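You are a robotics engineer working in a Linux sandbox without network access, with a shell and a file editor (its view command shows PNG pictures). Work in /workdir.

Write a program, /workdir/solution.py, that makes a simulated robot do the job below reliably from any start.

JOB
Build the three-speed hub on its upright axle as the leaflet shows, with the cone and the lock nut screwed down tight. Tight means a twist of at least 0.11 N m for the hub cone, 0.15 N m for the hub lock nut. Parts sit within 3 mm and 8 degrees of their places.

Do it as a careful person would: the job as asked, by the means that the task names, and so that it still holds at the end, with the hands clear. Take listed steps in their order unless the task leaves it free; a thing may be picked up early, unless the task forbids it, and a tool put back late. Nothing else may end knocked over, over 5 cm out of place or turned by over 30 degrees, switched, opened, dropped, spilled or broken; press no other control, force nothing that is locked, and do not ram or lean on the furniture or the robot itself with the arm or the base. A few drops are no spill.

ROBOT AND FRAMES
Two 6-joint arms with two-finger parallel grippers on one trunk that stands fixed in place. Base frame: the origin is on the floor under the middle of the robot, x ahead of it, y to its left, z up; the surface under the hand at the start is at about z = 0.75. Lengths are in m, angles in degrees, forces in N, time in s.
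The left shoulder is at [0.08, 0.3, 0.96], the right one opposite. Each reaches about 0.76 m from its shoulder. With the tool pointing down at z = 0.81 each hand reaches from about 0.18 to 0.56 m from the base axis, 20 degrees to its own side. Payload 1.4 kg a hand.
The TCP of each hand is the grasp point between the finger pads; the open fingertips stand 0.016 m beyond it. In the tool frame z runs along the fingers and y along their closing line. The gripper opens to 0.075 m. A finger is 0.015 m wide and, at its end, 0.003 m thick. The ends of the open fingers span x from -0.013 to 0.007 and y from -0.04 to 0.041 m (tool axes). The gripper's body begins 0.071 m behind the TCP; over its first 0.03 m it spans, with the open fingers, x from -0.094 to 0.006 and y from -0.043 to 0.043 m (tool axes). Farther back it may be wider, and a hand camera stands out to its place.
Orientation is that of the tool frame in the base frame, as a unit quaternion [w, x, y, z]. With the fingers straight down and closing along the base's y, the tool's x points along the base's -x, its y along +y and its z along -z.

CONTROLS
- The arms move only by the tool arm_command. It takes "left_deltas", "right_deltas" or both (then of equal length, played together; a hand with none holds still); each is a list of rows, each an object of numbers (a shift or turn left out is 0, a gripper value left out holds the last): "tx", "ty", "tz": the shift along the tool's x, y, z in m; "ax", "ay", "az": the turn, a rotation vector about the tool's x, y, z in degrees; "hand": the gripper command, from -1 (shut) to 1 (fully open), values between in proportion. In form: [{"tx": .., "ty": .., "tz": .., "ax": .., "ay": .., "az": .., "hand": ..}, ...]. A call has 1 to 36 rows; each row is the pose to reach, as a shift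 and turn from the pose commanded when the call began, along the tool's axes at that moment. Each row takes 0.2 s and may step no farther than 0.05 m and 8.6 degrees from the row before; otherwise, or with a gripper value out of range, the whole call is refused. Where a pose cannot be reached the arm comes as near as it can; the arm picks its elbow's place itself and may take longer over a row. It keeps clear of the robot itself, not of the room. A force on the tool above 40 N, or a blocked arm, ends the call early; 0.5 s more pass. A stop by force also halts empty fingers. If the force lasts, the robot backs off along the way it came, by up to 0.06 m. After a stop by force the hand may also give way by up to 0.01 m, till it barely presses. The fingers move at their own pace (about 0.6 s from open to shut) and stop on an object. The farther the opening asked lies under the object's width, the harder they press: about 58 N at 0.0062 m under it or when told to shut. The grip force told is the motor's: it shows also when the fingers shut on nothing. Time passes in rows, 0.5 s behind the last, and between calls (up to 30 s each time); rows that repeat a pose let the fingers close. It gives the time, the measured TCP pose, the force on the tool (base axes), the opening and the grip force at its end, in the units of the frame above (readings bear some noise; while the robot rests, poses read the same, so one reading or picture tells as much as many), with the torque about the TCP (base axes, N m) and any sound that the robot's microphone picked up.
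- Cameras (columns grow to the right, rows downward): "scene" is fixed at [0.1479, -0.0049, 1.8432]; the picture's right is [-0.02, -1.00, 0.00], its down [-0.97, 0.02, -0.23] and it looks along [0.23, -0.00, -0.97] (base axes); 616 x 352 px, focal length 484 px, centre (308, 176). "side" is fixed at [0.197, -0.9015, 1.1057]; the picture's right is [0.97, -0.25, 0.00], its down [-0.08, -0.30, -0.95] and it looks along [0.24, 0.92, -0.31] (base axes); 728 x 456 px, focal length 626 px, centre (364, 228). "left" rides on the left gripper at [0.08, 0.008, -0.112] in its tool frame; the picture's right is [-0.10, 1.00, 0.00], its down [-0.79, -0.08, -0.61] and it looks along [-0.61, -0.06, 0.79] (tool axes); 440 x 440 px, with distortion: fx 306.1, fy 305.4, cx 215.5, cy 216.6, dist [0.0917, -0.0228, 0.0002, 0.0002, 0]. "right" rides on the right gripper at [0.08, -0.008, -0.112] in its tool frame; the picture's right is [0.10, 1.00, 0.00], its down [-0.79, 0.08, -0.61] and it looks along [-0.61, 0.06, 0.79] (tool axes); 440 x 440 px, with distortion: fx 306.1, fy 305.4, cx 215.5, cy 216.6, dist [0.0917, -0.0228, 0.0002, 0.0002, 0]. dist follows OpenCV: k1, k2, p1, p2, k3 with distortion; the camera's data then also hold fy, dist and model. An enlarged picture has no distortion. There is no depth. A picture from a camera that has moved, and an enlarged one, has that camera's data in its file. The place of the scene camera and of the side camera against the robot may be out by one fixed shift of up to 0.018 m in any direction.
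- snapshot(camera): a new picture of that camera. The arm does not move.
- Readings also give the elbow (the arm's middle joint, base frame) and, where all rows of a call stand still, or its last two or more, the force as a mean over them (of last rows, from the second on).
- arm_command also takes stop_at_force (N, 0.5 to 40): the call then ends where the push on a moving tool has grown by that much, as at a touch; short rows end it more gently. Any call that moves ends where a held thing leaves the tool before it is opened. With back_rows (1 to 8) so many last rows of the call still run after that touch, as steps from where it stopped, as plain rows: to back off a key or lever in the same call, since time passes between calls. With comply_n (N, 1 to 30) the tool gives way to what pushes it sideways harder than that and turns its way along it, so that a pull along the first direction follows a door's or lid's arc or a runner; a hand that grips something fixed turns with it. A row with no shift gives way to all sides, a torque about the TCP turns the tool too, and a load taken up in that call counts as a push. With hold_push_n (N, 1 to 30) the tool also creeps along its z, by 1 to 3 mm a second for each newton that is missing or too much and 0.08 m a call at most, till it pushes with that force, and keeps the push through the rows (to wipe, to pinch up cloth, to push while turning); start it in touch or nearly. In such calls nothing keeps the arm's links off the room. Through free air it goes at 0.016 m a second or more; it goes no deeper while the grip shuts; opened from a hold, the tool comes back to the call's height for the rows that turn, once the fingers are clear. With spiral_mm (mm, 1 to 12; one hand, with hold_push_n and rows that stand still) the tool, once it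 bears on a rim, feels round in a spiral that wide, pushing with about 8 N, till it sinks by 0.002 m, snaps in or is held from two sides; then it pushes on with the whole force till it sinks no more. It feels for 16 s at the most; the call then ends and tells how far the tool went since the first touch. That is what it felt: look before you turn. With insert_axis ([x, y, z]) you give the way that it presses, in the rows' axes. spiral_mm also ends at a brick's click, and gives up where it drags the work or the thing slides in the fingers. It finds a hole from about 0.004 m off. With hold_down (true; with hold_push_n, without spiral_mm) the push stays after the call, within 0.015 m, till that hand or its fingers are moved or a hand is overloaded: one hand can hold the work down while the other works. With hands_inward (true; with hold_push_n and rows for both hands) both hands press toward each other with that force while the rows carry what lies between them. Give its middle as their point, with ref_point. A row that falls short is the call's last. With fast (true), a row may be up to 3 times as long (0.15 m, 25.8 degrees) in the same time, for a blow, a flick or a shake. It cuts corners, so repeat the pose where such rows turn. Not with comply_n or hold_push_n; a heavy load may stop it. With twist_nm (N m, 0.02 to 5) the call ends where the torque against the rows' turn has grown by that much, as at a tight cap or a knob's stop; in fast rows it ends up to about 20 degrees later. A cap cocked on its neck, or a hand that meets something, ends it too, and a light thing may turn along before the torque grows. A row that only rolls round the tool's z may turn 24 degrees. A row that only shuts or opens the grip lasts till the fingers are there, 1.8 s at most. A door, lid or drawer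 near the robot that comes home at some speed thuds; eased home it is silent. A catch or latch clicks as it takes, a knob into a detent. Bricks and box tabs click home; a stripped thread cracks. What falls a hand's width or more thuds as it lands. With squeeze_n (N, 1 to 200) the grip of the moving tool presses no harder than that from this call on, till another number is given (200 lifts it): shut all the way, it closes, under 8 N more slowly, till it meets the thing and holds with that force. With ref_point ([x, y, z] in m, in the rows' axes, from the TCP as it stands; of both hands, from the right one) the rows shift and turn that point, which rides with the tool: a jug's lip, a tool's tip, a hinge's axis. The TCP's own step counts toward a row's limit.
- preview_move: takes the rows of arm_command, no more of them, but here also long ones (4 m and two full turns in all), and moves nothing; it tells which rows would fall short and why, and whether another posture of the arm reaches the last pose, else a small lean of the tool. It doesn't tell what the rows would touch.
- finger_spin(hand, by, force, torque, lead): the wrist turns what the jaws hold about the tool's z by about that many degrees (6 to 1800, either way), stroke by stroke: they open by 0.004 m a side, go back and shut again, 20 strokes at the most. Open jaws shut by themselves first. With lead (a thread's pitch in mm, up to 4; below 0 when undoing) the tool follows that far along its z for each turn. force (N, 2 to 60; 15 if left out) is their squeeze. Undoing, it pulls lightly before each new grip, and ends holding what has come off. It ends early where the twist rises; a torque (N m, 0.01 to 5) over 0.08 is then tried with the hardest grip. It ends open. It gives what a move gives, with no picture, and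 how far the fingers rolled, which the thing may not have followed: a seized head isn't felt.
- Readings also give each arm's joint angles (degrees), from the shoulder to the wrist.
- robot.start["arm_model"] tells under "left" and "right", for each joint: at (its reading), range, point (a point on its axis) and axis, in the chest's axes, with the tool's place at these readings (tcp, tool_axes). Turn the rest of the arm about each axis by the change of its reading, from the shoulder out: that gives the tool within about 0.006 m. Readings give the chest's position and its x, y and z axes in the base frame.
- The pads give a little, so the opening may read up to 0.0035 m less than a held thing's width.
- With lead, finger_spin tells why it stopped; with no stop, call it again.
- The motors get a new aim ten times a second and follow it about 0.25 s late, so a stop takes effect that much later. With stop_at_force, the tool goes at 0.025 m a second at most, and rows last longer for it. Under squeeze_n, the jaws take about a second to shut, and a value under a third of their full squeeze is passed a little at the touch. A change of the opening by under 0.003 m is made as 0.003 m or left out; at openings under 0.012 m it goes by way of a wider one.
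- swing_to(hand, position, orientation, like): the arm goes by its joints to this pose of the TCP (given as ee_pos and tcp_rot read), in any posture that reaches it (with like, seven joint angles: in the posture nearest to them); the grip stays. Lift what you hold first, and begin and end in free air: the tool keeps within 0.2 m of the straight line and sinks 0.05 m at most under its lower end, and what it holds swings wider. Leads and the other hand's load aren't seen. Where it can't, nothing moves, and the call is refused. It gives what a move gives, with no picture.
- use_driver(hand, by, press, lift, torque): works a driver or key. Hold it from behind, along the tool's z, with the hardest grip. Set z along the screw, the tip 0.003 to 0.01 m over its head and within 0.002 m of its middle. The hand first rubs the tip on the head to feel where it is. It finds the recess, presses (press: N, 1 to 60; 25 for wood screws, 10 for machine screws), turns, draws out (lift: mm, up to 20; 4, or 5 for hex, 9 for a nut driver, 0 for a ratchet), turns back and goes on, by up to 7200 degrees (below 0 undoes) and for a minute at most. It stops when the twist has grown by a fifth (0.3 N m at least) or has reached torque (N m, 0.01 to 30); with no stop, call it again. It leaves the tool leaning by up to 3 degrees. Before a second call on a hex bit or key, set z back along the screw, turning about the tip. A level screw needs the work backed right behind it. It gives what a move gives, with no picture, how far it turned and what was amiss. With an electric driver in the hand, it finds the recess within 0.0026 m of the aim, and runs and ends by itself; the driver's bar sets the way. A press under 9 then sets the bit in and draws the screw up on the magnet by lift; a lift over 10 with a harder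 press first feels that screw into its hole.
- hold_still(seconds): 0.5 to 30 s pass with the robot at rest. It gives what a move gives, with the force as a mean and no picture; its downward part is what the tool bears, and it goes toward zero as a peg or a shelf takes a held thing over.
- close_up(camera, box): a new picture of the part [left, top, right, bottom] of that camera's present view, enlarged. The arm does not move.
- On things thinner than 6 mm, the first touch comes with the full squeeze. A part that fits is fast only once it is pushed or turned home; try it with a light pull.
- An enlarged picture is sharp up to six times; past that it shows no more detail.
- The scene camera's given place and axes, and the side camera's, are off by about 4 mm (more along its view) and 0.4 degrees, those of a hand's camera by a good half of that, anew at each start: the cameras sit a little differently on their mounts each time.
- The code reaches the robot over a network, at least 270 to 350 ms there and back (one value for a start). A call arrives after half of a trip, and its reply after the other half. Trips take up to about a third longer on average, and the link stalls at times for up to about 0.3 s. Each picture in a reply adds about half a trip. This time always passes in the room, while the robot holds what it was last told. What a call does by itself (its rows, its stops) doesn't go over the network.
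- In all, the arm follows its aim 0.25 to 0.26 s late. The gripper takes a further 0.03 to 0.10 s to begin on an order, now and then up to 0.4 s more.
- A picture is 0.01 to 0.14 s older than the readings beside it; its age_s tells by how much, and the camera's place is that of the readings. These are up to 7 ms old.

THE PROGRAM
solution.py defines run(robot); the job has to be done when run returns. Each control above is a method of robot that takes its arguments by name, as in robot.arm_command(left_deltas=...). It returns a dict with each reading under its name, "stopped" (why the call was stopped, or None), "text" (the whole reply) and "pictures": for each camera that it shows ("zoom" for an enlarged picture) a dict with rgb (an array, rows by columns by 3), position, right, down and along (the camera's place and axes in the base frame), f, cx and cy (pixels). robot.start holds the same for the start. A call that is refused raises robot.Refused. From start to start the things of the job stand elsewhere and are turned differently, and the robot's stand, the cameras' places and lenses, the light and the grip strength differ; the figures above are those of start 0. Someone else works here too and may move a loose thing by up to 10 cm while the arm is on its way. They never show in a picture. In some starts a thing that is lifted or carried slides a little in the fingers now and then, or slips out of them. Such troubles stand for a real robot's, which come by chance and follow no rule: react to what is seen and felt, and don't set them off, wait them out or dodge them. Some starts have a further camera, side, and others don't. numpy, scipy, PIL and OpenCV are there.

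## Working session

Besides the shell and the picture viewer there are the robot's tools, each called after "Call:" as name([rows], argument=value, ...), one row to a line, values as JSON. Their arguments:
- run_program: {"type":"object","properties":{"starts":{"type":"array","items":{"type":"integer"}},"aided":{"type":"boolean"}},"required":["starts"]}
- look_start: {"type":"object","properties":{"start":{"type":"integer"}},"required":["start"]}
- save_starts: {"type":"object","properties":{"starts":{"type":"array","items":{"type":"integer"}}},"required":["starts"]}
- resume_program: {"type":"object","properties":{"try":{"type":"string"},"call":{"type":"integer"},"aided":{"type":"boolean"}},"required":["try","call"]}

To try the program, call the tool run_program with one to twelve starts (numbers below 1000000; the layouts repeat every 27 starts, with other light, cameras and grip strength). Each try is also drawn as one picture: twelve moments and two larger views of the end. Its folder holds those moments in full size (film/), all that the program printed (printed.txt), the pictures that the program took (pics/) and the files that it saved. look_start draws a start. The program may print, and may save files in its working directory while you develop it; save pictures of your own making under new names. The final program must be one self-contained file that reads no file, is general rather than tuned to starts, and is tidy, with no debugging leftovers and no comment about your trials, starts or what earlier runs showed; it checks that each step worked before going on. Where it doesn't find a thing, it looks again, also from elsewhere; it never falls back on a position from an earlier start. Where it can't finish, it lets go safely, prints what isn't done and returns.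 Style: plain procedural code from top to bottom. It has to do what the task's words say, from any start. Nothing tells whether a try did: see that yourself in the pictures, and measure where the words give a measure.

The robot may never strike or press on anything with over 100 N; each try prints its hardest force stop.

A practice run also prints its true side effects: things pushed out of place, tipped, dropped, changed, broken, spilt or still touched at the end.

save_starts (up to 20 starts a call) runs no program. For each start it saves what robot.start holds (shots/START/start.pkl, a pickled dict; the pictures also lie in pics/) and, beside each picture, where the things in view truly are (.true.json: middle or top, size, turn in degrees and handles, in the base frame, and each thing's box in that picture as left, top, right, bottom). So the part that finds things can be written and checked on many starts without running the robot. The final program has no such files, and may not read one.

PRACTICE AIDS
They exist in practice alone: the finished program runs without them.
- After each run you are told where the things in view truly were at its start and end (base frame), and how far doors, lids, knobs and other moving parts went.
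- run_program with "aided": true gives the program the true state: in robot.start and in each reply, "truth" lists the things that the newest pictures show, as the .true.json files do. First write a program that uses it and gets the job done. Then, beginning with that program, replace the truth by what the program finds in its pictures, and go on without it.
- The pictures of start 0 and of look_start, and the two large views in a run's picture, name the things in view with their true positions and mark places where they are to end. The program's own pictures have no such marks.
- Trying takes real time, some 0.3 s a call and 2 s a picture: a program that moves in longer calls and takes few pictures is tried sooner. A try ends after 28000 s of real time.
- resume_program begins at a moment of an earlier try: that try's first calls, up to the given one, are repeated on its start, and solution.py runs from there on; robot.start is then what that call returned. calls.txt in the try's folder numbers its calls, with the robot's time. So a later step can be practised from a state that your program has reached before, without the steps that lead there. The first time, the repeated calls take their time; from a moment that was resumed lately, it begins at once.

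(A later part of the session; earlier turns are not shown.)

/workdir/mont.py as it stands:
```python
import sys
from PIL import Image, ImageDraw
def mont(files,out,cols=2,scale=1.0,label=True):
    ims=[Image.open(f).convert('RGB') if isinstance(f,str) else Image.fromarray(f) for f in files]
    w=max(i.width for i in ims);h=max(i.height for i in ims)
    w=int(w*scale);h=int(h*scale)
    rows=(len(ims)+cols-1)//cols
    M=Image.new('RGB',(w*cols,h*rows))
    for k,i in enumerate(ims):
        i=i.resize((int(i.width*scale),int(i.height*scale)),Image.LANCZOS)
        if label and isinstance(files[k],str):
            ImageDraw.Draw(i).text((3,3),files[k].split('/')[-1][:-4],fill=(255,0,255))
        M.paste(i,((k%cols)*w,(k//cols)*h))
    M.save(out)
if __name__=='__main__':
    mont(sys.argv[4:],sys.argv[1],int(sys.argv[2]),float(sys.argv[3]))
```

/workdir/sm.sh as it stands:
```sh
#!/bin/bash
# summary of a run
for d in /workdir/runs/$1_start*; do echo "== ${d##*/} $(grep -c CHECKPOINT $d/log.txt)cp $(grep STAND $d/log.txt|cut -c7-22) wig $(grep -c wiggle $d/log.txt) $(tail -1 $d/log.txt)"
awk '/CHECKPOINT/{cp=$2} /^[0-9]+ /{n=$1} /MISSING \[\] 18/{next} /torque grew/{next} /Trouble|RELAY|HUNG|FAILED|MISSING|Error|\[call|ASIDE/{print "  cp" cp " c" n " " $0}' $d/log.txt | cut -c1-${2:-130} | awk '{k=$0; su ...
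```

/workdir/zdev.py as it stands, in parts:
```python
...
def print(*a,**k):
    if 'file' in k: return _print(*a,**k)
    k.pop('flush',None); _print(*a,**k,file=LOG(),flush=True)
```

Call:
run_program(starts=[1,2,6,30,31,32,34,35,36])

```text
start 1: the program ran to its end; ended at 2236 s after 1474 calls; force stops 0; side effects: none; picture: runs/027_start1/film.png
truly, at the start (base frame, m): large hub ball cage middle [0.229, 0.26, 0.753], turned -20.0 degrees; sprocket driver middle [0.463, 0.133, 0.762], turned 166.0 degrees; brass ball ring middle [0.33, 0.386, 0.756], turned 57.0 degrees; red clutch spring middle [0.591, 0.263, 0.754], turned 163.0 degrees; sliding clutch middle [0.502, -0.035, 0.754], turned -65.0 degrees; planet carrier middle [0.396, 0.297, 0.764], turned 58.0 degrees; toothed gear ring middle [0.294, 0.108, 0.771], turned -141.0 degrees; pawl plate middle [0.519, -0.356, 0.759], turned 11.0 degrees; hub shell middle [0.334, -0.277, 0.792], turned 92.0 degrees; small hub ball cage middle [0.451, -0.165, 0.753], turned -147.0 degrees; green axle spacer middle [0.327, -0.382, 0.754], turned -96.0 degrees; planet gear middle [0.301, -0.204, 0.756], turned 33.0 degrees; planet gear middle [0.41, -0.072, 0.756], turned 57.0 degrees; planet gear middle [0.507, 0.334, 0.756], turned 39.0 degrees; blue pawl middle [0.403, 0.023, 0.755], turned 11.0 degrees; blue pawl middle [0.515, -0.265, 0.755], turned 7.0 degrees
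truly, at the end (base frame, m): large hub ball cage middle [0.445, -0.005, 0.782], turned 51.0 degrees; sprocket driver middle [0.445, -0.005, 0.793], turned 173.0 degrees; brass ball ring middle [0.445, -0.005, 0.795], turned -12.0 degrees; red clutch spring middle [0.445, -0.005, 0.81], turned 131.0 degrees; sliding clutch middle [0.445, -0.005, 0.819], turned -114.0 degrees; planet carrier middle [0.445, -0.005, 0.836], turned 32.0 degrees; toothed gear ring middle [0.446, -0.005, 0.822], turned 177.0 degrees; pawl plate middle [0.445, -0.005, 0.851], turned 152.0 degrees; hub shell middle [0.445, -0.005, 0.835], turned 110.0 degrees; small hub ball cage middle [0.445, -0.005, 0.876], turned -151.0 degrees; green axle spacer middle [0.445, -0.004, 0.895], turned -39.0 degrees; planet gear middle [0.459, -0.005, 0.837], turned -71.0 degrees; planet gear middle [0.438, -0.018, 0.837], turned 44.0 degrees; blue pawl middle [0.429, -0.003, 0.855], turned 158.0 degrees; blue pawl middle [0.46, -0.008, 0.855], turned -23.0 degrees; hub cone middle [0.445, -0.005, 0.886], turned 90.0 degrees

start 2: the program ran to its end; ended at 1069 s after 704 calls; force stops 0; side effects: none; picture: runs/027_start2/film.png
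truly, at the start (base frame, m): large hub ball cage middle [0.449, 0.323, 0.753], turned 81.0 degrees; sprocket driver middle [0.466, 0.151, 0.762], turned 60.0 degrees; brass ball ring middle [0.311, 0.34, 0.756], turned -134.0 degrees; red clutch spring middle [0.26, 0.01, 0.754], turned -167.0 degrees; sliding clutch middle [0.495, 0.445, 0.754], turned 40.0 degrees; planet carrier middle [0.201, 0.113, 0.764], turned -23.0 degrees; toothed gear ring middle [0.379, 0.134, 0.771], turned 19.0 degrees; pawl plate middle [0.538, -0.295, 0.759], turned 126.0 degrees; hub shell middle [0.229, -0.261, 0.792], turned 158.0 degrees; small hub ball cage middle [0.276, -0.132, 0.753], turned 40.0 degrees; green axle spacer middle [0.327, 0.045, 0.754], turned 78.0 degrees; planet gear middle [0.346, 0.21, 0.756], turned -87.0 degrees; planet gear middle [0.378, 0.357, 0.756], turned -24.0 degrees; planet gear middle [0.446, 0.368, 0.756], turned -172.0 degrees; blue pawl middle [0.318, -0.267, 0.755], turned 140.0 degrees; blue pawl middle [0.323, -0.1, 0.755], turned -112.0 degrees
truly, at the end (base frame, m): large hub ball cage middle [0.395, 0.045, 0.782], turned 75.0 degrees; sprocket driver middle [0.395, 0.045, 0.793], turned 70.0 degrees; brass ball ring middle [0.395, 0.045, 0.795], turned 117.0 degrees; red clutch spring middle [0.395, 0.045, 0.81], turned 140.0 degrees; sliding clutch middle [0.395, 0.045, 0.819], turned -8.0 degrees; planet carrier middle [0.201, 0.113, 0.764], turned -23.0 degrees; toothed gear ring middle [0.379, 0.134, 0.771], turned 19.0 degrees; pawl plate middle [0.538, -0.295, 0.759], turned 126.0 degrees; hub shell middle [0.229, -0.261, 0.792], turned 158.0 degrees; small hub ball cage middle [0.276, -0.132, 0.753], turned 40.0 degrees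; green axle spacer middle [0.327, 0.045, 0.754], turned 78.0 degrees; planet gear middle [0.346, 0.21, 0.756], turned -87.0 degrees; planet gear middle [0.378, 0.357, 0.756], turned -24.0 degrees; blue pawl middle [0.318, -0.267, 0.755], turned 140.0 degrees; blue pawl middle [0.323, -0.1, 0.755], turned -112.0 degrees; hub cone middle [0.482, -0.068, 0.755], turned -46.0 degrees

start 6: the program ran to its end; ended at 2172 s after 1518 calls; force stops 0; side effects: none; picture: runs/027_start6/film.png
truly, at the start (base frame, m): large hub ball cage middle [0.432, 0.305, 0.753], turned -77.0 degrees; sprocket driver middle [0.313, 0.014, 0.762], turned 10.0 degrees; brass ball ring middle [0.366, 0.253, 0.756], turned 87.0 degrees; red clutch spring middle [0.284, 0.392, 0.754], turned 100.0 degrees; sliding clutch middle [0.286, 0.185, 0.754], turned 147.0 degrees; planet carrier middle [0.32, 0.108, 0.764], turned 111.0 degrees; toothed gear ring middle [0.411, -0.172, 0.771], turned -1.0 degrees; pawl plate middle [0.402, -0.332, 0.759], turned 14.0 degrees; hub shell middle [0.519, -0.002, 0.792], turned -135.0 degrees; small hub ball cage middle [0.348, -0.259, 0.753], turned 180.0 degrees; green axle spacer middle [0.567, -0.221, 0.754], turned -161.0 degrees; planet gear middle [0.403, -0.067, 0.756], turned -25.0 degrees; planet gear middle [0.553, 0.388, 0.756], turned -40.0 degrees; planet gear middle [0.443, 0.14, 0.756], turned 110.0 degrees; blue pawl middle [0.408, -0.117, 0.755], turned -121.0 degrees; blue pawl middle [0.486, -0.425, 0.755], turned 84.0 degrees
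truly, at the end (base frame, m): large hub ball cage middle [0.445, -0.005, 0.782], turned -88.0 degrees; sprocket driver middle [0.445, -0.005, 0.793], turned 34.0 degrees; brass ball ring middle [0.445, -0.006, 0.795], turned 77.0 degrees; red clutch spring middle [0.445, -0.005, 0.81], turned 16.0 degrees; sliding clutch middle [0.445, -0.005, 0.819], turned 119.0 degrees; planet carrier middle [0.445, -0.005, 0.836], turned 68.0 degrees; toothed gear ring middle [0.445, -0.005, 0.822], turned -5.0 degrees; pawl plate middle [0.445, -0.005, 0.851], turned -172.0 degrees; hub shell middle [0.445, -0.005, 0.835], turned -83.0 degrees; small hub ball cage middle [0.445, -0.005, 0.876], turned -174.0 degrees; green axle spacer middle [0.445, -0.005, 0.895], turned -153.0 degrees; planet gear middle [0.432, 0.0, 0.837], turned -78.0 degrees; planet gear middle [0.447, -0.019, 0.837], turned 47.0 degrees; planet gear middle [0.456, 0.004, 0.837], turned -11.0 degrees; blue pawl middle [0.459, 0.002, 0.855], turned 13.0 degrees; blue pawl middle [0.431, -0.013, 0.855], turned -166.0 degrees

start 30: the program ran to its end; ended at 2071 s after 1354 calls; force stops 0; side effects: none; picture: runs/027_start30/film.png
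truly, at the start (base frame, m): sprocket driver middle [0.434, 0.222, 0.762], turned 80.0 degrees; brass ball ring middle [0.243, 0.17, 0.756], turned 8.0 degrees; sliding clutch middle [0.469, 0.143, 0.754], turned -139.0 degrees; planet carrier middle [0.342, 0.139, 0.764], turned 25.0 degrees; toothed gear ring middle [0.404, -0.136, 0.771], turned 154.0 degrees; pawl plate middle [0.391, -0.458, 0.759], turned -138.0 degrees; hub shell middle [0.579, -0.448, 0.792], turned 82.0 degrees; small hub ball cage middle [0.398, -0.28, 0.753], turned -48.0 degrees; green axle spacer middle [0.431, -0.206, 0.754], turned 147.0 degrees; planet gear middle [0.529, 0.313, 0.756], turned 124.0 degrees; planet gear middle [0.457, -0.003, 0.756], turned 13.0 degrees; planet gear middle [0.309, -0.127, 0.756], turned 168.0 degrees; blue pawl middle [0.464, -0.09, 0.755], turned 19.0 degrees; blue pawl middle [0.524, -0.2, 0.755], turned 0.0 degrees; hub cone middle [0.329, 0.05, 0.755], turned -25.0 degrees; hub lock nut middle [0.517, -0.143, 0.754], turned 103.0 degrees
truly, at the end (base frame, m): large hub ball cage middle [0.395, -0.055, 0.782], turned 172.0 degrees; sprocket driver middle [0.395, -0.055, 0.793], turned 79.0 degrees; brass ball ring middle [0.395, -0.054, 0.795], turned 83.0 degrees; sliding clutch middle [0.395, -0.055, 0.819], turned 114.0 degrees; planet carrier middle [0.395, -0.055, 0.836], turned 39.0 degrees; toothed gear ring middle [0.395, -0.055, 0.822], turned 130.0 degrees; pawl plate middle [0.395, -0.056, 0.851], turned 158.0 degrees; hub shell middle [0.395, -0.055, 0.835], turned 109.0 degrees; small hub ball cage middle [0.395, -0.055, 0.876], turned -43.0 degrees; green axle spacer middle [0.396, -0.055, 0.895], turned 141.0 degrees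; planet gear middle [0.386, -0.044, 0.837], turned 74.0 degrees; planet gear middle [0.409, -0.053, 0.837], turned -126.0 degrees; planet gear middle [0.39, -0.069, 0.837], turned 162.0 degrees; blue pawl middle [0.411, -0.056, 0.855], turned -21.0 degrees; hub cone middle [0.395, -0.055, 0.886], turned -3.0 degrees; hub lock nut middle [0.395, -0.055, 0.903], turned 81.0 degrees

start 31: the program ran to its end; ended at 816 s after 539 calls; force stops 0; side effects: none; picture: runs/027_start31/film.png
truly, at the start (base frame, m): large hub ball cage middle [0.521, -0.019, 0.753], turned -146.0 degrees; sprocket driver middle [0.281, 0.369, 0.762], turned 65.0 degrees; brass ball ring middle [0.4, 0.411, 0.756], turned -141.0 degrees; red clutch spring middle [0.483, 0.205, 0.754], turned -54.0 degrees; sliding clutch middle [0.53, 0.081, 0.754], turned 172.0 degrees; planet carrier middle [0.514, 0.31, 0.764], turned 1.0 degrees; toothed gear ring middle [0.45, -0.027, 0.771], turned -49.0 degrees; pawl plate middle [0.562, 0.217, 0.759], turned 24.0 degrees; hub shell middle [0.371, -0.248, 0.792], turned -91.0 degrees; small hub ball cage middle [0.384, 0.039, 0.753], turned 85.0 degrees; green axle spacer middle [0.305, 0.021, 0.754], turned -109.0 degrees; planet gear middle [0.294, 0.25, 0.756], turned -77.0 degrees; planet gear middle [0.391, -0.098, 0.756], turned -163.0 degrees; planet gear middle [0.269, 0.303, 0.756], turned 144.0 degrees; blue pawl middle [0.365, 0.172, 0.755], turned -48.0 degrees; blue pawl middle [0.341, 0.206, 0.755], turned -46.0 degrees
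truly, at the end (base frame, m): large hub ball cage middle [0.445, 0.095, 0.782], turned 162.0 degrees; sprocket driver middle [0.445, 0.095, 0.793], turned -15.0 degrees; brass ball ring middle [0.449, 0.094, 0.806], turned -173.0 degrees; red clutch spring middle [0.483, 0.205, 0.754], turned -54.0 degrees; sliding clutch middle [0.53, 0.081, 0.754], turned 172.0 degrees; planet carrier middle [0.514, 0.31, 0.764], turned 1.0 degrees; toothed gear ring middle [0.45, -0.027, 0.771], turned -49.0 degrees; pawl plate middle [0.562, 0.217, 0.759], turned 24.0 degrees; hub shell middle [0.371, -0.248, 0.792], turned -91.0 degrees; small hub ball cage middle [0.384, 0.039, 0.753], turned 85.0 degrees; green axle spacer middle [0.305, 0.021, 0.754], turned -109.0 degrees; planet gear middle [0.294, 0.25, 0.756], turned -77.0 degrees; planet gear middle [0.391, -0.098, 0.756], turned -163.0 degrees; planet gear middle [0.269, 0.303, 0.756], turned 144.0 degrees; blue pawl middle [0.365, 0.172, 0.755], turned -48.0 degrees; blue pawl middle [0.341, 0.206, 0.755], turned -46.0 degrees

start 32: the program ran to its end; ended at 2200 s after 1506 calls; force stops 1, the hardest at 40 N; side effects: none; picture: runs/027_start32/film.png
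truly, at the start (base frame, m): large hub ball cage middle [0.405, 0.231, 0.753], turned -96.0 degrees; sprocket driver middle [0.502, 0.363, 0.762], turned 25.0 degrees; brass ball ring middle [0.482, 0.191, 0.756], turned 41.0 degrees; red clutch spring middle [0.592, 0.257, 0.754], turned 117.0 degrees; sliding clutch middle [0.575, 0.034, 0.754], turned -119.0 degrees; planet carrier middle [0.523, -0.051, 0.764], turned -104.0 degrees; toothed gear ring middle [0.324, -0.133, 0.771], turned 124.0 degrees; pawl plate middle [0.345, 0.074, 0.759], turned -72.0 degrees; hub shell middle [0.52, -0.176, 0.792], turned 174.0 degrees; green axle spacer middle [0.596, -0.04, 0.754], turned 46.0 degrees; planet gear middle [0.623, 0.068, 0.756], turned -171.0 degrees; planet gear middle [0.661, 0.023, 0.756], turned 0.0 degrees; planet gear middle [0.57, 0.144, 0.756], turned 85.0 degrees; blue pawl middle [0.41, 0.144, 0.755], turned -39.0 degrees; blue pawl middle [0.387, 0.009, 0.755], turned -158.0 degrees; hub cone middle [0.398, -0.184, 0.755], turned 18.0 degrees
truly, at the end (base frame, m): large hub ball cage middle [0.495, 0.095, 0.782], turned -99.0 degrees; sprocket driver middle [0.495, 0.095, 0.793], turned 20.0 degrees; brass ball ring middle [0.495, 0.094, 0.795], turned 39.0 degrees; sliding clutch middle [0.495, 0.095, 0.819], turned -104.0 degrees; planet carrier middle [0.495, 0.095, 0.836], turned -28.0 degrees; toothed gear ring middle [0.496, 0.095, 0.822], turned 178.0 degrees; pawl plate middle [0.495, 0.095, 0.851], turned -147.0 degrees; hub shell middle [0.495, 0.095, 0.835], turned -128.0 degrees; small hub ball cage middle [0.495, 0.095, 0.876], turned 79.0 degrees; green axle spacer middle [0.495, 0.095, 0.895], turned 47.0 degrees;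 planet gear middle [0.502, 0.083, 0.837], turned -87.0 degrees; planet gear middle [0.481, 0.095, 0.837], turned 122.0 degrees; blue pawl middle [0.504, 0.108, 0.855], turned 33.0 degrees; hub cone middle [0.495, 0.095, 0.886], turned 32.0 degrees; hub lock nut middle [0.495, 0.095, 0.903], turned 109.0 degrees; stabiliser nut middle [0.095, -0.47, 0.754], turned 180.0 degrees

start 34: the program ran to its end; ended at 2054 s after 1313 calls; force stops 0; side effects: none; picture: runs/027_start34/film.png
truly, at the start (base frame, m): large hub ball cage middle [0.317, 0.298, 0.753], turned -156.0 degrees; sprocket driver middle [0.458, 0.384, 0.762], turned -66.0 degrees; brass ball ring middle [0.567, 0.473, 0.756], turned -64.0 degrees; red clutch spring middle [0.322, -0.029, 0.754], turned 101.0 degrees; sliding clutch middle [0.264, 0.24, 0.754], turned 172.0 degrees; planet carrier middle [0.58, -0.114, 0.764], turned -118.0 degrees; toothed gear ring middle [0.296, 0.158, 0.771], turned 171.0 degrees; pawl plate middle [0.454, -0.21, 0.759], turned -100.0 degrees; hub shell middle [0.544, -0.288, 0.792], turned -13.0 degrees; small hub ball cage middle [0.48, -0.143, 0.753], turned -62.0 degrees; green axle spacer middle [0.359, -0.072, 0.754], turned 95.0 degrees; planet gear middle [0.378, 0.172, 0.756], turned 145.0 degrees; planet gear middle [0.495, 0.281, 0.756], turned 62.0 degrees; planet gear middle [0.478, 0.018, 0.756], turned 112.0 degrees; blue pawl middle [0.388, 0.012, 0.755], turned -121.0 degrees; blue pawl middle [0.508, 0.008, 0.755], turned -170.0 degrees
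truly, at the end (base frame, m): sprocket driver middle [0.445, 0.095, 0.793], turned -86.0 degrees; brass ball ring middle [0.445, 0.095, 0.795], turned -89.0 degrees; red clutch spring middle [0.445, 0.095, 0.81], turned 130.0 degrees; sliding clutch middle [0.445, 0.095, 0.819], turned -88.0 degrees; planet carrier middle [0.445, 0.095, 0.836], turned -39.0 degrees; toothed gear ring middle [0.445, 0.095, 0.822], turned -134.0 degrees; pawl plate middle [0.445, 0.095, 0.851], turned -159.0 degrees; hub shell middle [0.445, 0.095, 0.835], turned 12.0 degrees; small hub ball cage middle [0.445, 0.095, 0.876], turned -55.0 degrees; green axle spacer middle [0.445, 0.095, 0.895], turned 78.0 degrees; planet gear middle [0.431, 0.097, 0.837], turned 159.0 degrees; planet gear middle [0.453, 0.106, 0.837], turned -65.0 degrees; planet gear middle [0.45, 0.082, 0.837], turned 145.0 degrees; blue pawl middle [0.433, 0.085, 0.855], turned -156.0 degrees; blue pawl middle [0.457, 0.105, 0.855], turned 22.0 degrees; hub cone middle [0.445, 0.095, 0.886], turned 47.0 degrees

start 35: the program ran to its end; ended at 2088 s after 1416 calls; force stops 0; side effects: none; picture: runs/027_start35/film.png
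truly, at the start (base frame, m): large hub ball cage middle [0.398, 0.29, 0.753], turned 15.0 degrees; sprocket driver middle [0.295, 0.244, 0.762], turned 154.0 degrees; brass ball ring middle [0.269, 0.117, 0.756], turned 135.0 degrees; red clutch spring middle [0.514, 0.246, 0.754], turned 58.0 degrees; sliding clutch middle [0.385, -0.106, 0.754], turned -173.0 degrees; planet carrier middle [0.419, 0.024, 0.764], turned -100.0 degrees; toothed gear ring middle [0.292, -0.303, 0.771], turned 115.0 degrees; pawl plate middle [0.448, -0.423, 0.759], turned 180.0 degrees; hub shell middle [0.282, -0.455, 0.792], turned 66.0 degrees; small hub ball cage middle [0.406, -0.478, 0.753], turned -14.0 degrees; planet gear middle [0.579, 0.075, 0.756], turned 115.0 degrees; planet gear middle [0.542, 0.045, 0.756], turned -105.0 degrees; planet gear middle [0.486, 0.135, 0.756], turned 86.0 degrees; blue pawl middle [0.493, -0.27, 0.755], turned -2.0 degrees; hub cone middle [0.389, -0.243, 0.755], turned 53.0 degrees; hub lock nut middle [0.525, -0.332, 0.754], turned -7.0 degrees
truly, at the end (base frame, m): sprocket driver middle [0.445, -0.055, 0.793], turned 69.0 degrees; brass ball ring middle [0.445, -0.055, 0.795], turned 78.0 degrees; red clutch spring middle [0.445, -0.055, 0.81], turned 47.0 degrees; sliding clutch middle [0.445, -0.055, 0.819], turned -137.0 degrees; planet carrier middle [0.445, -0.055, 0.836], turned -150.0 degrees; toothed gear ring middle [0.445, -0.055, 0.822], turned -172.0 degrees; pawl plate middle [0.445, -0.055, 0.851], turned -30.0 degrees; hub shell middle [0.445, -0.055, 0.835], turned 109.0 degrees; small hub ball cage middle [0.445, -0.055, 0.876], turned 29.0 degrees; green axle spacer middle [0.445, -0.055, 0.895], turned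 -67.0 degrees; planet gear middle [0.452, -0.067, 0.837], turned -99.0 degrees; planet gear middle [0.452, -0.042, 0.837], turned 168.0 degrees; planet gear middle [0.43, -0.054, 0.837], turned 32.0 degrees; blue pawl middle [0.46, -0.058, 0.855], turned -27.0 degrees; hub cone middle [0.445, -0.055, 0.886], turned 52.0 degrees; hub lock nut middle [0.445, -0.055, 0.903], turned -30.0 degrees

start 36: the program ran to its end; ended at 2614 s after 1843 calls; force stops 0; side effects: none; picture: runs/027_start36/film.png
truly, at the start (base frame, m): large hub ball cage middle [0.533, 0.025, 0.753], turned 101.0 degrees; sprocket driver middle [0.51, 0.401, 0.762], turned -131.0 degrees; brass ball ring middle [0.383, 0.272, 0.756], turned -62.0 degrees; red clutch spring middle [0.398, -0.043, 0.754], turned 31.0 degrees; sliding clutch middle [0.485, 0.09, 0.754], turned -29.0 degrees; planet carrier middle [0.306, 0.14, 0.764], turned -91.0 degrees; toothed gear ring middle [0.32, -0.048, 0.771], turned 115.0 degrees; pawl plate middle [0.511, -0.134, 0.759], turned -27.0 degrees; hub shell middle [0.576, -0.421, 0.792], turned 62.0 degrees; small hub ball cage middle [0.344, -0.263, 0.753], turned 4.0 degrees; green axle spacer middle [0.366, -0.331, 0.754], turned -35.0 degrees; planet gear middle [0.603, 0.222, 0.756], turned 173.0 degrees; planet gear middle [0.541, 0.204, 0.756], turned 42.0 degrees; blue pawl middle [0.423, -0.271, 0.755], turned -125.0 degrees; blue pawl middle [0.466, -0.078, 0.755], turned -94.0 degrees; hub cone middle [0.376, -0.142, 0.755], turned -69.0 degrees
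truly, at the end (base frame, m): sprocket driver middle [0.445, -0.005, 0.793], turned -157.0 degrees; brass ball ring middle [0.445, -0.004, 0.795], turned -74.0 degrees; toothed gear ring middle [0.445, -0.005, 0.822], turned 77.0 degrees; pawl plate middle [0.445, -0.006, 0.851], turned -147.0 degrees; hub shell middle [0.445, -0.005, 0.835], turned 97.0 degrees; small hub ball cage middle [0.445, -0.005, 0.876], turned 53.0 degrees; green axle spacer middle [0.445, -0.006, 0.895], turned -120.0 degrees; planet gear middle [0.451, 0.007, 0.837], turned 66.0 degrees; planet gear middle [0.453, -0.017, 0.837], turned -172.0 degrees; hub cone middle [0.445, -0.005, 0.886], turned -85.0 degrees; hub lock nut middle [0.445, -0.005, 0.903], turned 36.0 degrees; hub leaflet middle [0.702, -0.059, 0.883], turned -87.0 degrees
```

```bash
cd /workdir; ./sm.sh 027 140 12
```

```text
== 027_start1 19cp [438.18  -8.15]  wig 6 calls 1474 wall 2471 in calls 2304 cpu 119
  cp4 c328 328 455 RELAY sliding clutch right 10 0 4.0 [300. -8.15]
  cp4 c341 Trouble: the right arm has no clear way.
  cp11 c794 794 1076 RELAY blue pawl right 20 270 4.0 [325.02 -29.5]
  cp12 c865 865 1181 RELAY blue pawl right 45 270 1.5 [325.02 -9.5]
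  cp17 c1444    [call 1445 arm_command] stopped=stopped in row 3 (right hand): the held thing left the tool; the commanded pose is now the m
== 027_start2 6cp [392.91  52.37]  wig 7 calls 704 wall 982 in calls 855 cpu 82
  cp2 c259 Trouble: the brass ball ring is not seen in the fingers.
  cp2 c303 Trouble: the hands can't get clear.
     x2
  cp5 c632    [call 634 arm_command] stopped=None ["right hand out of reach, approached as far as the arm can: row 2 (row 2: the arm would m
  cp5 c632 Trouble: the right hand met something.
  cp5 c638 Trouble: the right arm has no clear way.
  cp5 c644    [call 645 arm_command] stopped=None ["right hand out of reach, approached as far as the arm can: row 5 (row 5: the arm would m
  cp5 c644 Trouble: the fingers met something on their way to the planet carrier.
  cp5 c649 Trouble: the right arm has no clear way.
  cp5 c654    [call 655 arm_command] stopped=None ["right hand out of reach, approached as far as the arm can: row 5 (row 5: the arm would m
  cp5 c654 Trouble: the fingers met something on their way to the planet carrier.
  cp5 c659 Trouble: the right arm has no clear way.
== 027_start30 19cp [388.5  -60.95]  wig 8 calls 1354 wall 2265 in calls 2105 cpu 114
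  cp3 c292 Trouble: the red spring is not where it lay.
  cp11 c768 768 1046 RELAY blue pawl right 20 270 4.0 [423.68 75.37]
  cp12 c838 838 1149 RELAY blue pawl right 0 270 4.0 [423.68 82.72]
  cp12 c871    [call 872 arm_command] stopped=stopped in row 2 (right hand): the held thing left the tool; the commanded pose is now the mea
== 027_start31 3cp [441.48  90.11]  wig 8 calls 539 wall 714 in calls 598 cpu 72
  cp2 c308 Trouble: the brass ball ring is not on the hub.
  cp2 c463 Trouble: no brass ball ring is to be seen.
     x11
  cp2 c537 FAILED 2 brass ball ring
== 027_start32 19cp [489.23  94.56]  wig 15 calls 1506 wall 2729 in calls 2565 cpu 120
  cp1 c181    [call 182 arm_command] stopped=stopped in row 4 (left hand): the held thing left the tool; the commanded pose is now the measu
  cp1 c181 Trouble: the sprocket driver slipped out of the fingers.
  cp3 c301 Trouble: the red spring is not where it lay.
  cp12 c892 892 1157 RELAY blue pawl left 25 270 4.0 [356.32 30.88]
  cp13 c1024 Trouble: the hub shell is not seen in the fingers.
  cp13 c1027    [call 1029 arm_command] stopped=stopped in row 8 (right hand): the force on the tool passed its limit at 40 N (the readings 
  cp13 c1040 Trouble: the hub shell is not where it lay.
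== 027_start34 19cp [441.21  89.86]  wig 6 calls 1313 wall 2144 in calls 1992 cpu 105
== 027_start35 19cp [447.12 -52.9 ]  wig 2 calls 1416 wall 2264 in calls 2108 cpu 113
  cp5 c381 Trouble: the planet carrier is not where it lay.
  cp11 c747 747 988 RELAY blue pawl left 20 270 4.0 [316.32 3.42]
  cp12 c837 837 1109 RELAY blue pawl right 20 270 4.0 [325.02 5.76]
  cp12 c885 Trouble: the fingers missed the pawl plate.
== 027_start36 19cp [442.12 -13.18]  wig 2 calls 1843 wall 3045 in calls 2851 cpu 148
  cp1 c163 Trouble: the sprocket driver is not where it lay.
  cp3 c351 Trouble: the red spring is not seen in the fingers.
     x1
  cp12 c1007 Trouble: the fingers missed the pawl plate.
     x1
  cp14 c1193 Trouble: the small ball cage can't be lined up.
  cp17 c1526 Trouble: the fingers missed the lock nut.
     x8
== 027_start6 19cp [449.86 -12.88]  wig 10 calls 1518 wall 2478 in calls 2307 cpu 123
  cp10 c769 Trouble: the pawl plate can't be lined up.
  cp12 c923 Trouble: the fingers missed the pawl plate.
     x1
  cp13 c1055 Trouble: the right arm has no clear way.
```

```bash
cd /workdir && awk '/CHECKPOINT 2/{f=1} /^31[0-9] /{f=0} f' runs/027_start31/log.txt | grep -vE "anchor|identify|scan" | cut -c1-210 | tail -32; awk '/CHECKPOINT 2/{f=1} /CHECKPOINT 3/{f=0} f' runs/027_start2/log.txt | grep -vE "anchor|identify|scan" | cut -c1-210 | head -32
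```

```text
252 362 measure [-0.1 0.2 0. 0.3 -0.1 0. 1.4 -0.6 -0.2 1.7 -0. -0.2] [0.52 0.67 0.68 0.86]
252 362 line up [2.14 -1.11 -4.53 -1.01 -1.7 0.]
255 367 steer [1.5 -0.7 -4.7] [0.5 -0.5 2.8] [0.7 -0.4 2.7] [-0.4 -0.5 0.5 -0.2 -0.2 -0.3]
257 367 measure [-0.1 0.1 0. 0. -0. 0. -0.2 -0.4 -0.6 1.7 -0. -0.3] [0.52 0.65 0.67 0.87]
257 367 line up [-0.21 0.03 0.67 -0.22 -0.18 0.]
261 373 lower 155.9 [-0.3 -1.1 163.3 1.6] [0.2 -1. 163.1 0.8] [-0.1 0.1 160.3 2.7] [-0.2 1.2 156.3 -1.5]
264 379 lower 61 [0.1 -0.4 123.6 0.2] [0.4 -0.2 88.3 0.2] [-0.5 -0.3 60.7 1.4]
266 379 measure [-0. -0. 0. -0.1 -0. 0. -1. 0.6 0.1 0. 0.2 0.] [0.55 0.51 0.66 0.]
266 379 line up [1.44 -2.23 -3.04 -0.08 0.15 -0.]
269 383 steer [1.5 -2.2 -3.] [0.8 -2.1 2.5] [-0.9 1. -0.4] [-1.2 0.6 -0.5 -0. 0.1 0.2]
271 383 measure [0. -0.1 -0. -0. -0. 0. 0.5 1.1 -0.5 0.2 0. 0.] [0.53 0.61 0.67 0.]
271 383 line up [-1.42 0.46 -0.07 0. 0.19 -0.]
274 388 steer [-1.3 0.5 -0.1] [-0.1 -0.6 1.3] [0.4 -0.5 1.5] [1. -0.3 2. -0.3 -0.2 0.]
276 388 measure [-0.5 -0. 0.1 -0.1 0.2 0. 0.4 0.1 -0.1 0.2 0. 0.1] [0.51 0.66 0.67 0.]
276 388 line up [1.01 -0.6 1.85 -0.17 -0.4 -0.]
279 392 steer [0.9 -0.5 1.8] [0.5 -0.2 0.4] [0.7 -0.3 -0.9] [-1.1 0.9 -2.1 -0.1 -0.3 0.1]
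281 392 measure [0.5 0.1 -0.1 0.2 -0.2 0. -0.7 0. 0.3 -0.1 0.2 0.1] [0.54 0.48 0.68 0.]
281 392 line up [-0.57 0.66 -2.05 -0.2 -0.06 0.]
284 397 steer [-0.6 0.7 -2.1] [-1.2 0.6 -2.3] [-0.4 0.8 -1.2] [0.4 -0.9 0.5 -0. 0.2 -0.1]
286 397 measure [0.1 -0.1 -0. -0.1 -0. 0. 0.1 -1.2 -0. 0.3 0.1 0.1] [0.53 0.61 0.66 0.]
286 397 line up [-0.22 0.25 0.22 0.02 0.18 -0.]
292 404 lower 49 [0.2 -0.8 54.6 0.5] [0.5 -0.5 54.3 3.1] [1.2 -0.8 53.2 2.5] [1.6 -0.3 52.8 4.5] [2.4 -0.6 51.4 3.7] [4. -0.7 49.4 4.]
294 406 lower 44.36 [0.8 -0.1 48. 11.2] [0.6 -0.7 47.8 12.1]
295 409 wiggle 3.0 47.78 [-7.1, 2.7, 10.4]
296 412 wiggle 4.5 47.74 [-3.1, 1.1, 7.6]
297 416 wiggle 6.0 47.34 [-6.7, 1.5, 10.1]
298 419 wiggle 7.5 47.07 [-5.2, 0.0, 8.5]
305 427 hub brass ball ring [0.51 -0.52 34.76 0.32 -28.34] [0.97 -0.43 0.05] [0.17 0.7]
306 427 hub brass ball ring [0.09 0.24 42.18 2.05 -28.36] [0.17 -0.07 -0.24] [0.14 0.67]
307 427 hub brass ball ring [0.44 0.74 49.73 1.03 -28.34] [-0.03 0.06 -0.21] [0.28 0.74]
308 427 hub brass ball ring [0.46 -0.5 46.25 1.84 -28.35] [0.92 -0.56 -0.] [0.26 0.79]
Trouble: the brass ball ring is not on the hub.
CHECKPOINT 2 call 213 t 289.7
213 290 WAY brass ball ring left 50 60 4.0 -6.65 2.67
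216 299 look left brass ball ring 0.64 [-0.01 -0.54 1.41 0.35 -0.17 -0.]
217 301 steer [-1. -0.9 -4.] [0.5 -0. 0.2] [0.5 -0. 0.2 0.3 -0.1 0.1]
221 305 steer [0.9 0. -1.] [1.1 -0.2 1.1] [1.1 -0.2 0.8] [-0. -0.5 0.1 0.4 -0.4 0.]
222 305 look left brass ball ring 0.52 [0.4 -1.05 0.51 0.25 -0.2 -0.]
224 308 steer [0.4 -1.6 0.6] [-1.4 1.2 -0.2] [-0.7 0.5 -0.3] [-0.7 0.5 -0.3 0.4 -0.2 0.1]
225 308 look left brass ball ring 0.51 [-0.01 0.01 -0. 0.18 -0.2 -0.]
226 311 width 47.9 56.6
228 312 hand left brass ball ring 0.57 [0. -0.42 0.58 -0.18 -0.15 0.]
230 319 hand left brass ball ring 0.57 [0.39 0.39 -0.06 0.38 0.02 0.]
232 319 measure [0. 0.1 0. 0.1 -0. -0. 0.9 -0.8 -0.5 0. 0.9 -0.3] [0.56 0.62 0.7 0.8]
232 319 line up [1.06 -3.07 -4.25 -0.84 -0.68 -0.]
233 322 steer [0.8 -2.8 -4.3] [-0.5 0.4 0.4] [-0.5 0.4 0.4 -0.5 -0.4 0.3]
235 322 measure [0.1 -0. -0. 0. -0. 0. 0.5 0.4 -0.2 0.1 0.9 -0.3] [0.55 0.61 0.69 0.81]
235 322 line up [-0.71 -0.42 0.44 -0.47 -0.4 -0.]
238 326 lower 155.9 [-0.5 0.1 161.9 2.1] [0. -0.7 158.8 1.] [-0.2 0.2 155.2 1.3]
241 332 lower 61 [0.2 -1.1 121.1 -1.] [0.3 0. 86.9 -0.6] [-0.6 -0.9 60.9 -2.4]
243 332 measure [0.2 -0.1 -0. -0.1 -0. 0. -0.1 -0.3 -0.7 -0.5 0.7 0.2] [0.55 0.47 0.72 0.]
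243 332 line up [-0.05 0.41 -1.75 -0.34 -0.34 -0.]
250 341 lower 49 [0.8 -0.3 57.4 1.1] [0.6 0.1 55. 0.2] [1.6 1.1 54.2 3.4] [1.3 0.7 54. 4.8] [1.5 0.8 53.6 6.7] [2.3 1.1 52.9 9.5] [2.3 1.2 52.4 10.2]
251 344 wiggle 3.0 51.1 [-6.4, 3.3, 9.3]
252 347 wiggle 4.5 50.62 [-5.5, 2.5, 7.9]
254 349 lower 49 [0.1 0.1 50. 12.8] [0.1 -0.1 49.9 11.4]
255 352 wiggle 6.0 49.5 [-7.4, 2.4, 10.5]
256 355 wiggle 7.5 49.41 [-5.5, 1.2, 9.1]
259 357 measure [-2.6 -0.2 0.9 1.1 0.1 0. -0.4 -0.1 -0.3 0.2 -1. -0.6] [0.18 0.53 0.21 0.]
Trouble: the brass ball ring is not seen in the fingers.
262 366 adrift left False [-3.53 3.17 -9.91 1.04 1.3 -0.05]
268 378 lower -3 [0.4 0.6 14.1 0.4] [2.3 -1.3 10.6 0.6] [5.2 -4.5 9.8 1.3] [8.3 -8.3 8.7 3.5]
271 384 adrift left False [-2.92 3.91 -9.38 1.46 1.19 -0.41]
277 392 lower -3 [-0.5 1.3 12.6 0.6] [0.9 -0.9 10.3 0.4] [4. -4.7 9.3 2.2] [6.2 -8.3 8.6 3.1]
```

```bash
cd /workdir && python3 mont.py tmp/a.png 2 0.8 runs/027_start31/n0286_measure.jpg runs/027_start2/n0243_measure.jpg runs/027_start2/n0259_measure.jpg runs/027_start31/n0307_hub.jpg; for d in runs/027_start*; do echo $d $(grep -E "WAY brass" $d/log.txt | cut -d' ' -f7-10); grep -E "lower 49 \[" $d/log.txt | head -1 | cut -c1-200;  awk '/WAY brass/{f=1} /CHECKPOINT 3/{f=0} f' $d/log.txt | grep -c wiggle; done
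```

```text
runs/027_start1 left 50 50 4.0
259 366 lower 49 [1.4 0.8 56.4 0.4] [1.2 0.3 54. 0.5] [1.2 -0.1 51. -0.2] [0.2 -0.1 49.2 1.1]
0
runs/027_start2 left 50 60 4.0 right 50 130 4.0
250 341 lower 49 [0.8 -0.3 57.4 1.1] [0.6 0.1 55. 0.2] [1.6 1.1 54.2 3.4] [1.3 0.7 54. 4.8] [1.5 0.8 53.6 6.7] [2.3 1.1 52.9 9.5] [2.3 1.2 52.4 10.2]
7
runs/027_start30 left 50 270 4.0
276 372 lower 49 [0.6 -0.8 59. 0.1] [1.1 -1.8 58.7 0.3] [0.4 -0.7 55.7 -0.1] [1. -1.3 54.9 1.5] [1.8 -2.2 54.9 2.] [1.9 -3. 55.3 0.7]
4
runs/027_start31 left 50 20 4.0
292 404 lower 49 [0.2 -0.8 54.6 0.5] [0.5 -0.5 54.3 3.1] [1.2 -0.8 53.2 2.5] [1.6 -0.3 52.8 4.5] [2.4 -0.6 51.4 3.7] [4. -0.7 49.4 4.]
4
runs/027_start32 left 50 350 4.0
290 389 lower 49 [-0.4 0.1 56.4 0.5] [-0.2 -0.6 52.9 0.3] [0.5 0.8 50.5 2.2] [-0.2 -0.8 48.4 0.3]
0
runs/027_start34 left 50 20 4.0
258 377 lower 49 [0.4 1.1 56.2 0.] [-0. 0.8 53.8 0.1] [0.1 -0.8 50.9 0.] [0.5 0.1 48.1 0.4]
0
runs/027_start35 right 50 70 4.0
258 349 lower 49 [0.2 -0.1 56. -0.4] [0.4 1.6 53.8 0.8] [0.7 1. 53.1 1.8] [0.1 -0.6 48.3 -0.1]
0
runs/027_start36 left 50 350 4.0
280 367 lower 49 [0.7 -0.3 56. 1.2] [-0. -0.5 53. 0.7] [1.1 0. 50.9 0.8] [0.1 -0.2 48.5 1.1]
0
runs/027_start6 left 50 350 4.0
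258 346 lower 49 [0.1 0.7 55.2 0.6] [-0.8 0.4 51.7 0.7] [-0. 0.9 48.4 0.5]
0
```

View /workdir/tmp/a.png

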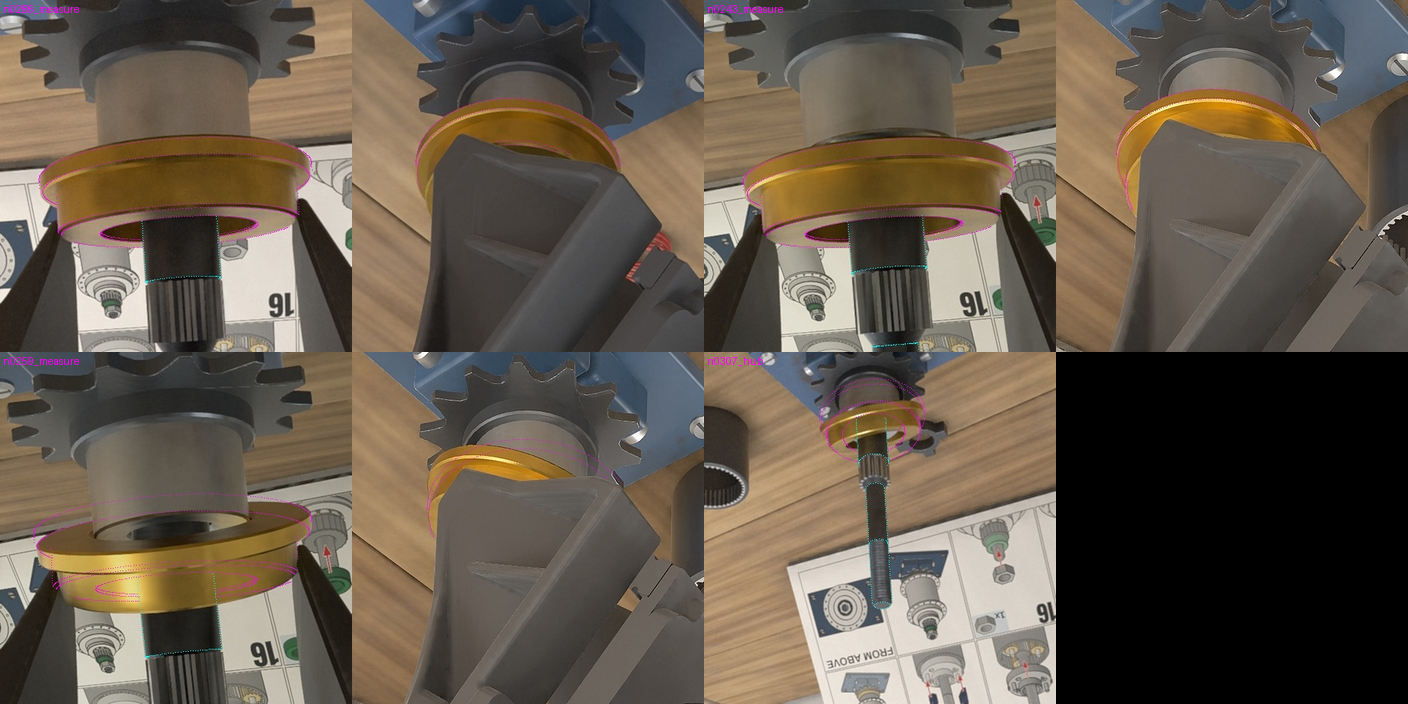

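```bash
cd /workdir && cat > st.py <<'E'
import re,sys,glob,collections,numpy as np
S=collections.defaultdict(lambda: collections.defaultdict(list))
for f in glob.glob(f'runs/{sys.argv[1]}_start*/log.txt'):
    kind=None; gate=0; n=0
    for l in open(f):
        m=re.match(r'\d+ \d+ WAY (.*?) (left|right)',l)
        if m: kind=m[1]; gate=0; n=0; S[kind]['ways'].append(1)
        if not kind: continue
        if ' measure ' in l:
            v=[float(q) for q in l.rsplit('[',1)[1].strip(']\n').split()]; h=len(v)//2
            S[kind][f'g{gate}'].append((v[0],max(v[1:h]),v[h],max(v[h+1:]))); n+=1
        if ' lower ' in l and n: S[kind][f'n{gate}'].append(n); n=0; gate=1
        if ' wiggle ' in l: S[kind]['wig'].append(float(l.split()[4]))
        if ' hub ' in l and kind in l: S[kind]['hub'].append(float(l.rsplit('[',1)[1].split()[0]))
for k,d in S.items():
    print(k[:12].ljust(12),len(d['ways']),*['| n%.1f/%d '%(np.mean(d[f'n{g}']),max(d[f'n{g}']))+' '.join('%.2f'%q for q in np.percentile(d[f'g{g}'],5,axis=0)) for g in (0,1) if d[f'n{g}']],'hub%.2f'%np.percentile(d['hub'] or [0],5),'wig',sorted(round(w) for w in d['wig']))
E
python3 st.py 027
```

```text
Traceback (most recent call last):
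  File "/workdir/st.py", line 14, in <module>
    if ' hub ' in l and kind in l: S[kind]['hub'].append(float(l.rsplit('[',1)[1].split()[0]))
                                                               ~~~~~~~~~~~~~~~^^^
IndexError: list index out of range
```

```bash
cd /workdir && sed -i "s/if ' hub ' in l and kind in l:/if re.match(r'\\\\d+ \\\\d+ hub ',l) and kind in l:/" st.py && python3 st.py 027
```

```text
large ball c 9 | n2.1/3 0.37 0.24 0.31 0.59 | n2.2/4 0.33 0.53 0.50 0.79 hub0.71 wig [60, 62, 63, 73, 77, 77, 77, 78, 78, 78, 78, 78, 80, 82]
sprocket dri 11 | n2.4/4 0.57 0.60 0.52 0.72 | n2.3/3 0.55 0.51 0.56 0.79 hub0.64 wig [46, 59]
brass ball r 10 | n2.0/2 0.49 0.41 0.62 0.73 | n3.2/6 0.50 0.45 0.55 0.00 hub0.16 wig [42, 43, 47, 47, 48, 48, 49, 50, 51, 51, 52, 52, 55, 56, 56]
red spring   12 | n3.5/7 0.40 0.27 0.16 0.62 | n2.5/5 0.30 0.37 0.19 0.65 hub0.63 wig [60, 64, 69, 77, 77, 78, 78, 78, 81]
sliding clut 8 | n2.1/3 0.74 0.21 0.60 0.64 | n2.6/4 0.72 0.53 0.66 0.69 hub0.66 wig []
planet carri 22 | n2.6/4 0.55 0.53 0.70 0.59 | n2.9/4 0.54 0.54 0.75 0.52 hub0.64 wig [71, 71]
planet gear  21 | n4.1/9 0.67 0.64 0.46 0.73 hub0.48 wig [83, 83, 83, 83, 84, 85, 86, 86, 88, 89, 96, 96, 96, 97, 97, 97]
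gear ring    7 | n2.0/2 0.67 0.42 0.68 0.65 | n3.6/7 0.65 0.37 0.62 0.64 hub0.69 wig []
pawl plate   8 | n2.5/4 0.63 0.40 0.16 0.67 | n5.0/9 0.62 0.55 0.61 0.50 hub0.62 wig []
blue pawl    19 | n3.7/7 0.79 0.65 0.07 0.56 hub0.71 wig []
hub shell    9 | n3.1/5 0.61 0.00 0.61 0.00 | n4.0/5 0.60 0.00 0.72 0.00 hub0.64 wig [98, 105, 107, 107, 107, 107]
small ball c 8 | n4.2/9 0.54 0.26 0.11 0.63 hub0.49 wig []
hub cone     7 | n3.9/6 0.56 0.35 0.21 0.56 hub0.51 wig []
green spacer 7 | n2.6/4 0.77 0.36 0.69 0.55 hub0.71 wig []
lock nut     7 | n4.4/9 0.84 0.30 0.27 0.47 hub0.49 wig []
```

```bash
cd /workdir && grep -h "call 634\|call 645" runs/027_start2/log.txt | cut -c1-330; grep -E "WAY planet carrier" runs/027_start2/log.txt | cut -c1-80 | head -14; echo; awk '/RELAY sliding/{f=1} /WAY sliding/{f=0} f' runs/027_start1/log.txt | cut -c1-150 | tail -9; echo; awk '/CHECKPOINT 13/{f=1} /no clear way/{print;f=0} f' runs/027_start6/log.txt | cut -c1-150 | tail -7;  echo; awk '/CHECKPOINT 13/{f=1} /not where it lay/{f=0} f' runs/027_start32/log.txt | cut -c1-190 | tail -32
```

```text
   [call 634 arm_command] stopped=None ["right hand out of reach, approached as far as the arm can: row 2 (row 2: the arm would meet the robot's body; short by 0.005 m and 0.0 degrees)"]
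   [call 645 arm_command] stopped=None ["right hand out of reach, approached as far as the arm can: row 5 (row 5: the arm would meet the robot's body; short by 0.003 m and 0.0 degrees)"]
625 876 WAY planet carrier right 35 70 4.0 16.62 5.73
638 905 WAY planet carrier right 40 70 4.0 16.62 6.04
639 907 WAY planet carrier right 35 70 4.0 16.62 6.3
649 933 WAY planet carrier right 40 70 4.0 16.62 6.63
650 934 WAY planet carrier right 35 70 4.0 16.62 6.89
659 959 WAY planet carrier right 40 70 4.0 16.62 7.49
660 960 WAY planet carrier right 35 70 4.0 16.62 7.74
670 986 WAY planet carrier right 40 70 4.0 16.62 8.2
671 988 WAY planet carrier right 35 70 4.0 16.62 8.45
681 1013 WAY planet carrier right 40 70 4.0 16.62 8.83
682 1015 WAY planet carrier right 35 70 4.0 16.62 9.08
692 1041 WAY planet carrier right 40 70 4.0 16.62 9.5
693 1042 WAY planet carrier right 35 70 4.0 16.62 9.75
703 1068 WAY planet carrier right 40 70 4.0 16.62 10.24

337 472 steer [1.7 0.6 -3.2] [0.2 -0.5 -1.1] [0.1 -0.6 -0.1] [0.1 -0.6 -0.1 -0.3 0.1 0.]
338 472 look right sliding clutch 0.73 [-0.09 -0.06 -0.02 0.01 0.04 0.22]
339 474 width 32.8 54.2
341 476 hand right sliding clutch 0.71 [1.76 0.81 -1.08 0.2 -0.87 -0.15]
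341 476 adrift right False [-3.27 -0.55 -7.87 -0.25 0.65 -0.06]
Trouble: the right arm has no clear way.
343 480 adrift right False [-2.95 -1.23 -7.91 -0.5 0.71 0.07]
356 502 lower -3 [0. 0.7 19.1 0.5] [0.6 1.4 14. 0.9] [-0.2 1.5 5.8 0.3] [-0.1 1.6 0.3 0.8] [0.2 2.1 -1.4 1.4] [0.8 1.3 -1.9 4.3] [0.1 2. -2.1 4.5] [0.
360 506 look right sliding clutch 0.71 [-0.58 -1.86 -0.71 0.6 -0.25 -0.05]

1047 1350 steer [5.1 -3.1 -3.4] [0.2 0.7 -4.6] [-0.1 -0.7 -2. -0.1 0.2 0.2]
1051 1355 steer [-2.3 -0.9 -4.8] [0.8 -1.2 2.1] [0.2 0.7 1.5] [0.2 0.8 1.3 -0.1 0.2 0.2]
1052 1355 look right hub shell 0.67 [-0.11 0.18 -0.35 0.09 -0.09 0.]
1053 1357 width 36.5 55.0
1055 1359 hand right hub shell 0.62 [-0.38 -0.06 0.23 0.49 -0.59 -0.]
1055 1359 adrift right False [-7.5 -3.86 -12.47 -1.26 2.01 0.16]
Trouble: the right arm has no clear way.

CHECKPOINT 13 call 998 t 1307.2
998 1307 WAY hub shell right 45 10 4.0 32.59 3.58
1001 1314 look right hub shell 0.69 [1.02 -0.29 -0.87 -0.27 -0.35 0.]
1002 1316 steer [0.1 -2.7 -9.6] [0.5 -0.5 -0.2] [0.5 -0.5 -0.2 0. 0.1 -0.3]
1003 1318 steer [0.3 -0.3 -0.4] [0.3 -0.3 -0.4 0.1 0.1 -0.3]
1004 1318 look right hub shell 0.7 [-0.13 0.08 0.04 -0.27 -0.27 0.]
1005 1320 width 36.3 59.2
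1007 1322 hand right hub shell 0.76 [1.28 0.22 -0.65 0.03 -0.85 0.]
1007 1322 adrift right False [-11.62 -1.16 -17.68 -1. 3.36 0.24]
1010 1330 hand right hub shell 0.7 [-0.04 -0.02 0.01 -0.01 0.01 0.]
1013 1335 lower 99 [0.3 -0.2 112.3 -0.9] [2.9 2.4 107.6 1.5] [4.4 2. 107. 4.5]
1014 1338 wiggle 3.0 107.44 [1.4, 1.7, 0.7]
1015 1341 wiggle 4.5 107.22 [2.7, 3.1, 2.5]
1016 1344 wiggle 6.0 107.31 [2.3, 2.0, 1.8]
1017 1347 wiggle 7.5 107.3 [3.1, 3.0, 1.2]
1019 1347 measure [0. -0. -0. -0. -0. 0. -1.6 2.2 1.2 0.3 -0.4 -0.2] [0.7 0. 0.72 0.]
1019 1347 line up [9.86 7.18 -12.97 1.81 -1.93 -0.02]
1022 1353 steer [6.8 4.3 -13.2] [0.9 1.8 -12.7] [-4.4 -3.3 -13.4] [-8.3 -5.2 -13.2 -1.9 2.8 0.4]
1024 1353 measure [0.4 -0.8 0.4 0. -1. 0. 0.5 0.7 0.1 -0.1 -0.1 -0.] [0.13 0. 0.12 0.]
Trouble: the hub shell is not seen in the fingers.
1027 1361 adrift right False [-4. -6.25 -16.81 -2.33 1.68 -0.18]
   [call 1029 arm_command] stopped=stopped in row 8 (right hand): the force on the tool passed its limit at 40 N (the readings are from after the stop); the commanded pose is now the measure
1032 1370 adrift right True [-10.65 -7.24 -20.63 -3.06 4.1 0.93]
1037 1378 lower -3 [-0.1 0.6 5.2 -1.2] [4.1 5.5 4.7 1.3] [7.3 10.6 4.4 3.9]
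1040 1381 look right hub shell 0.17 [-0.8 0.35 3.96 0.41 -0.15 0.]
```

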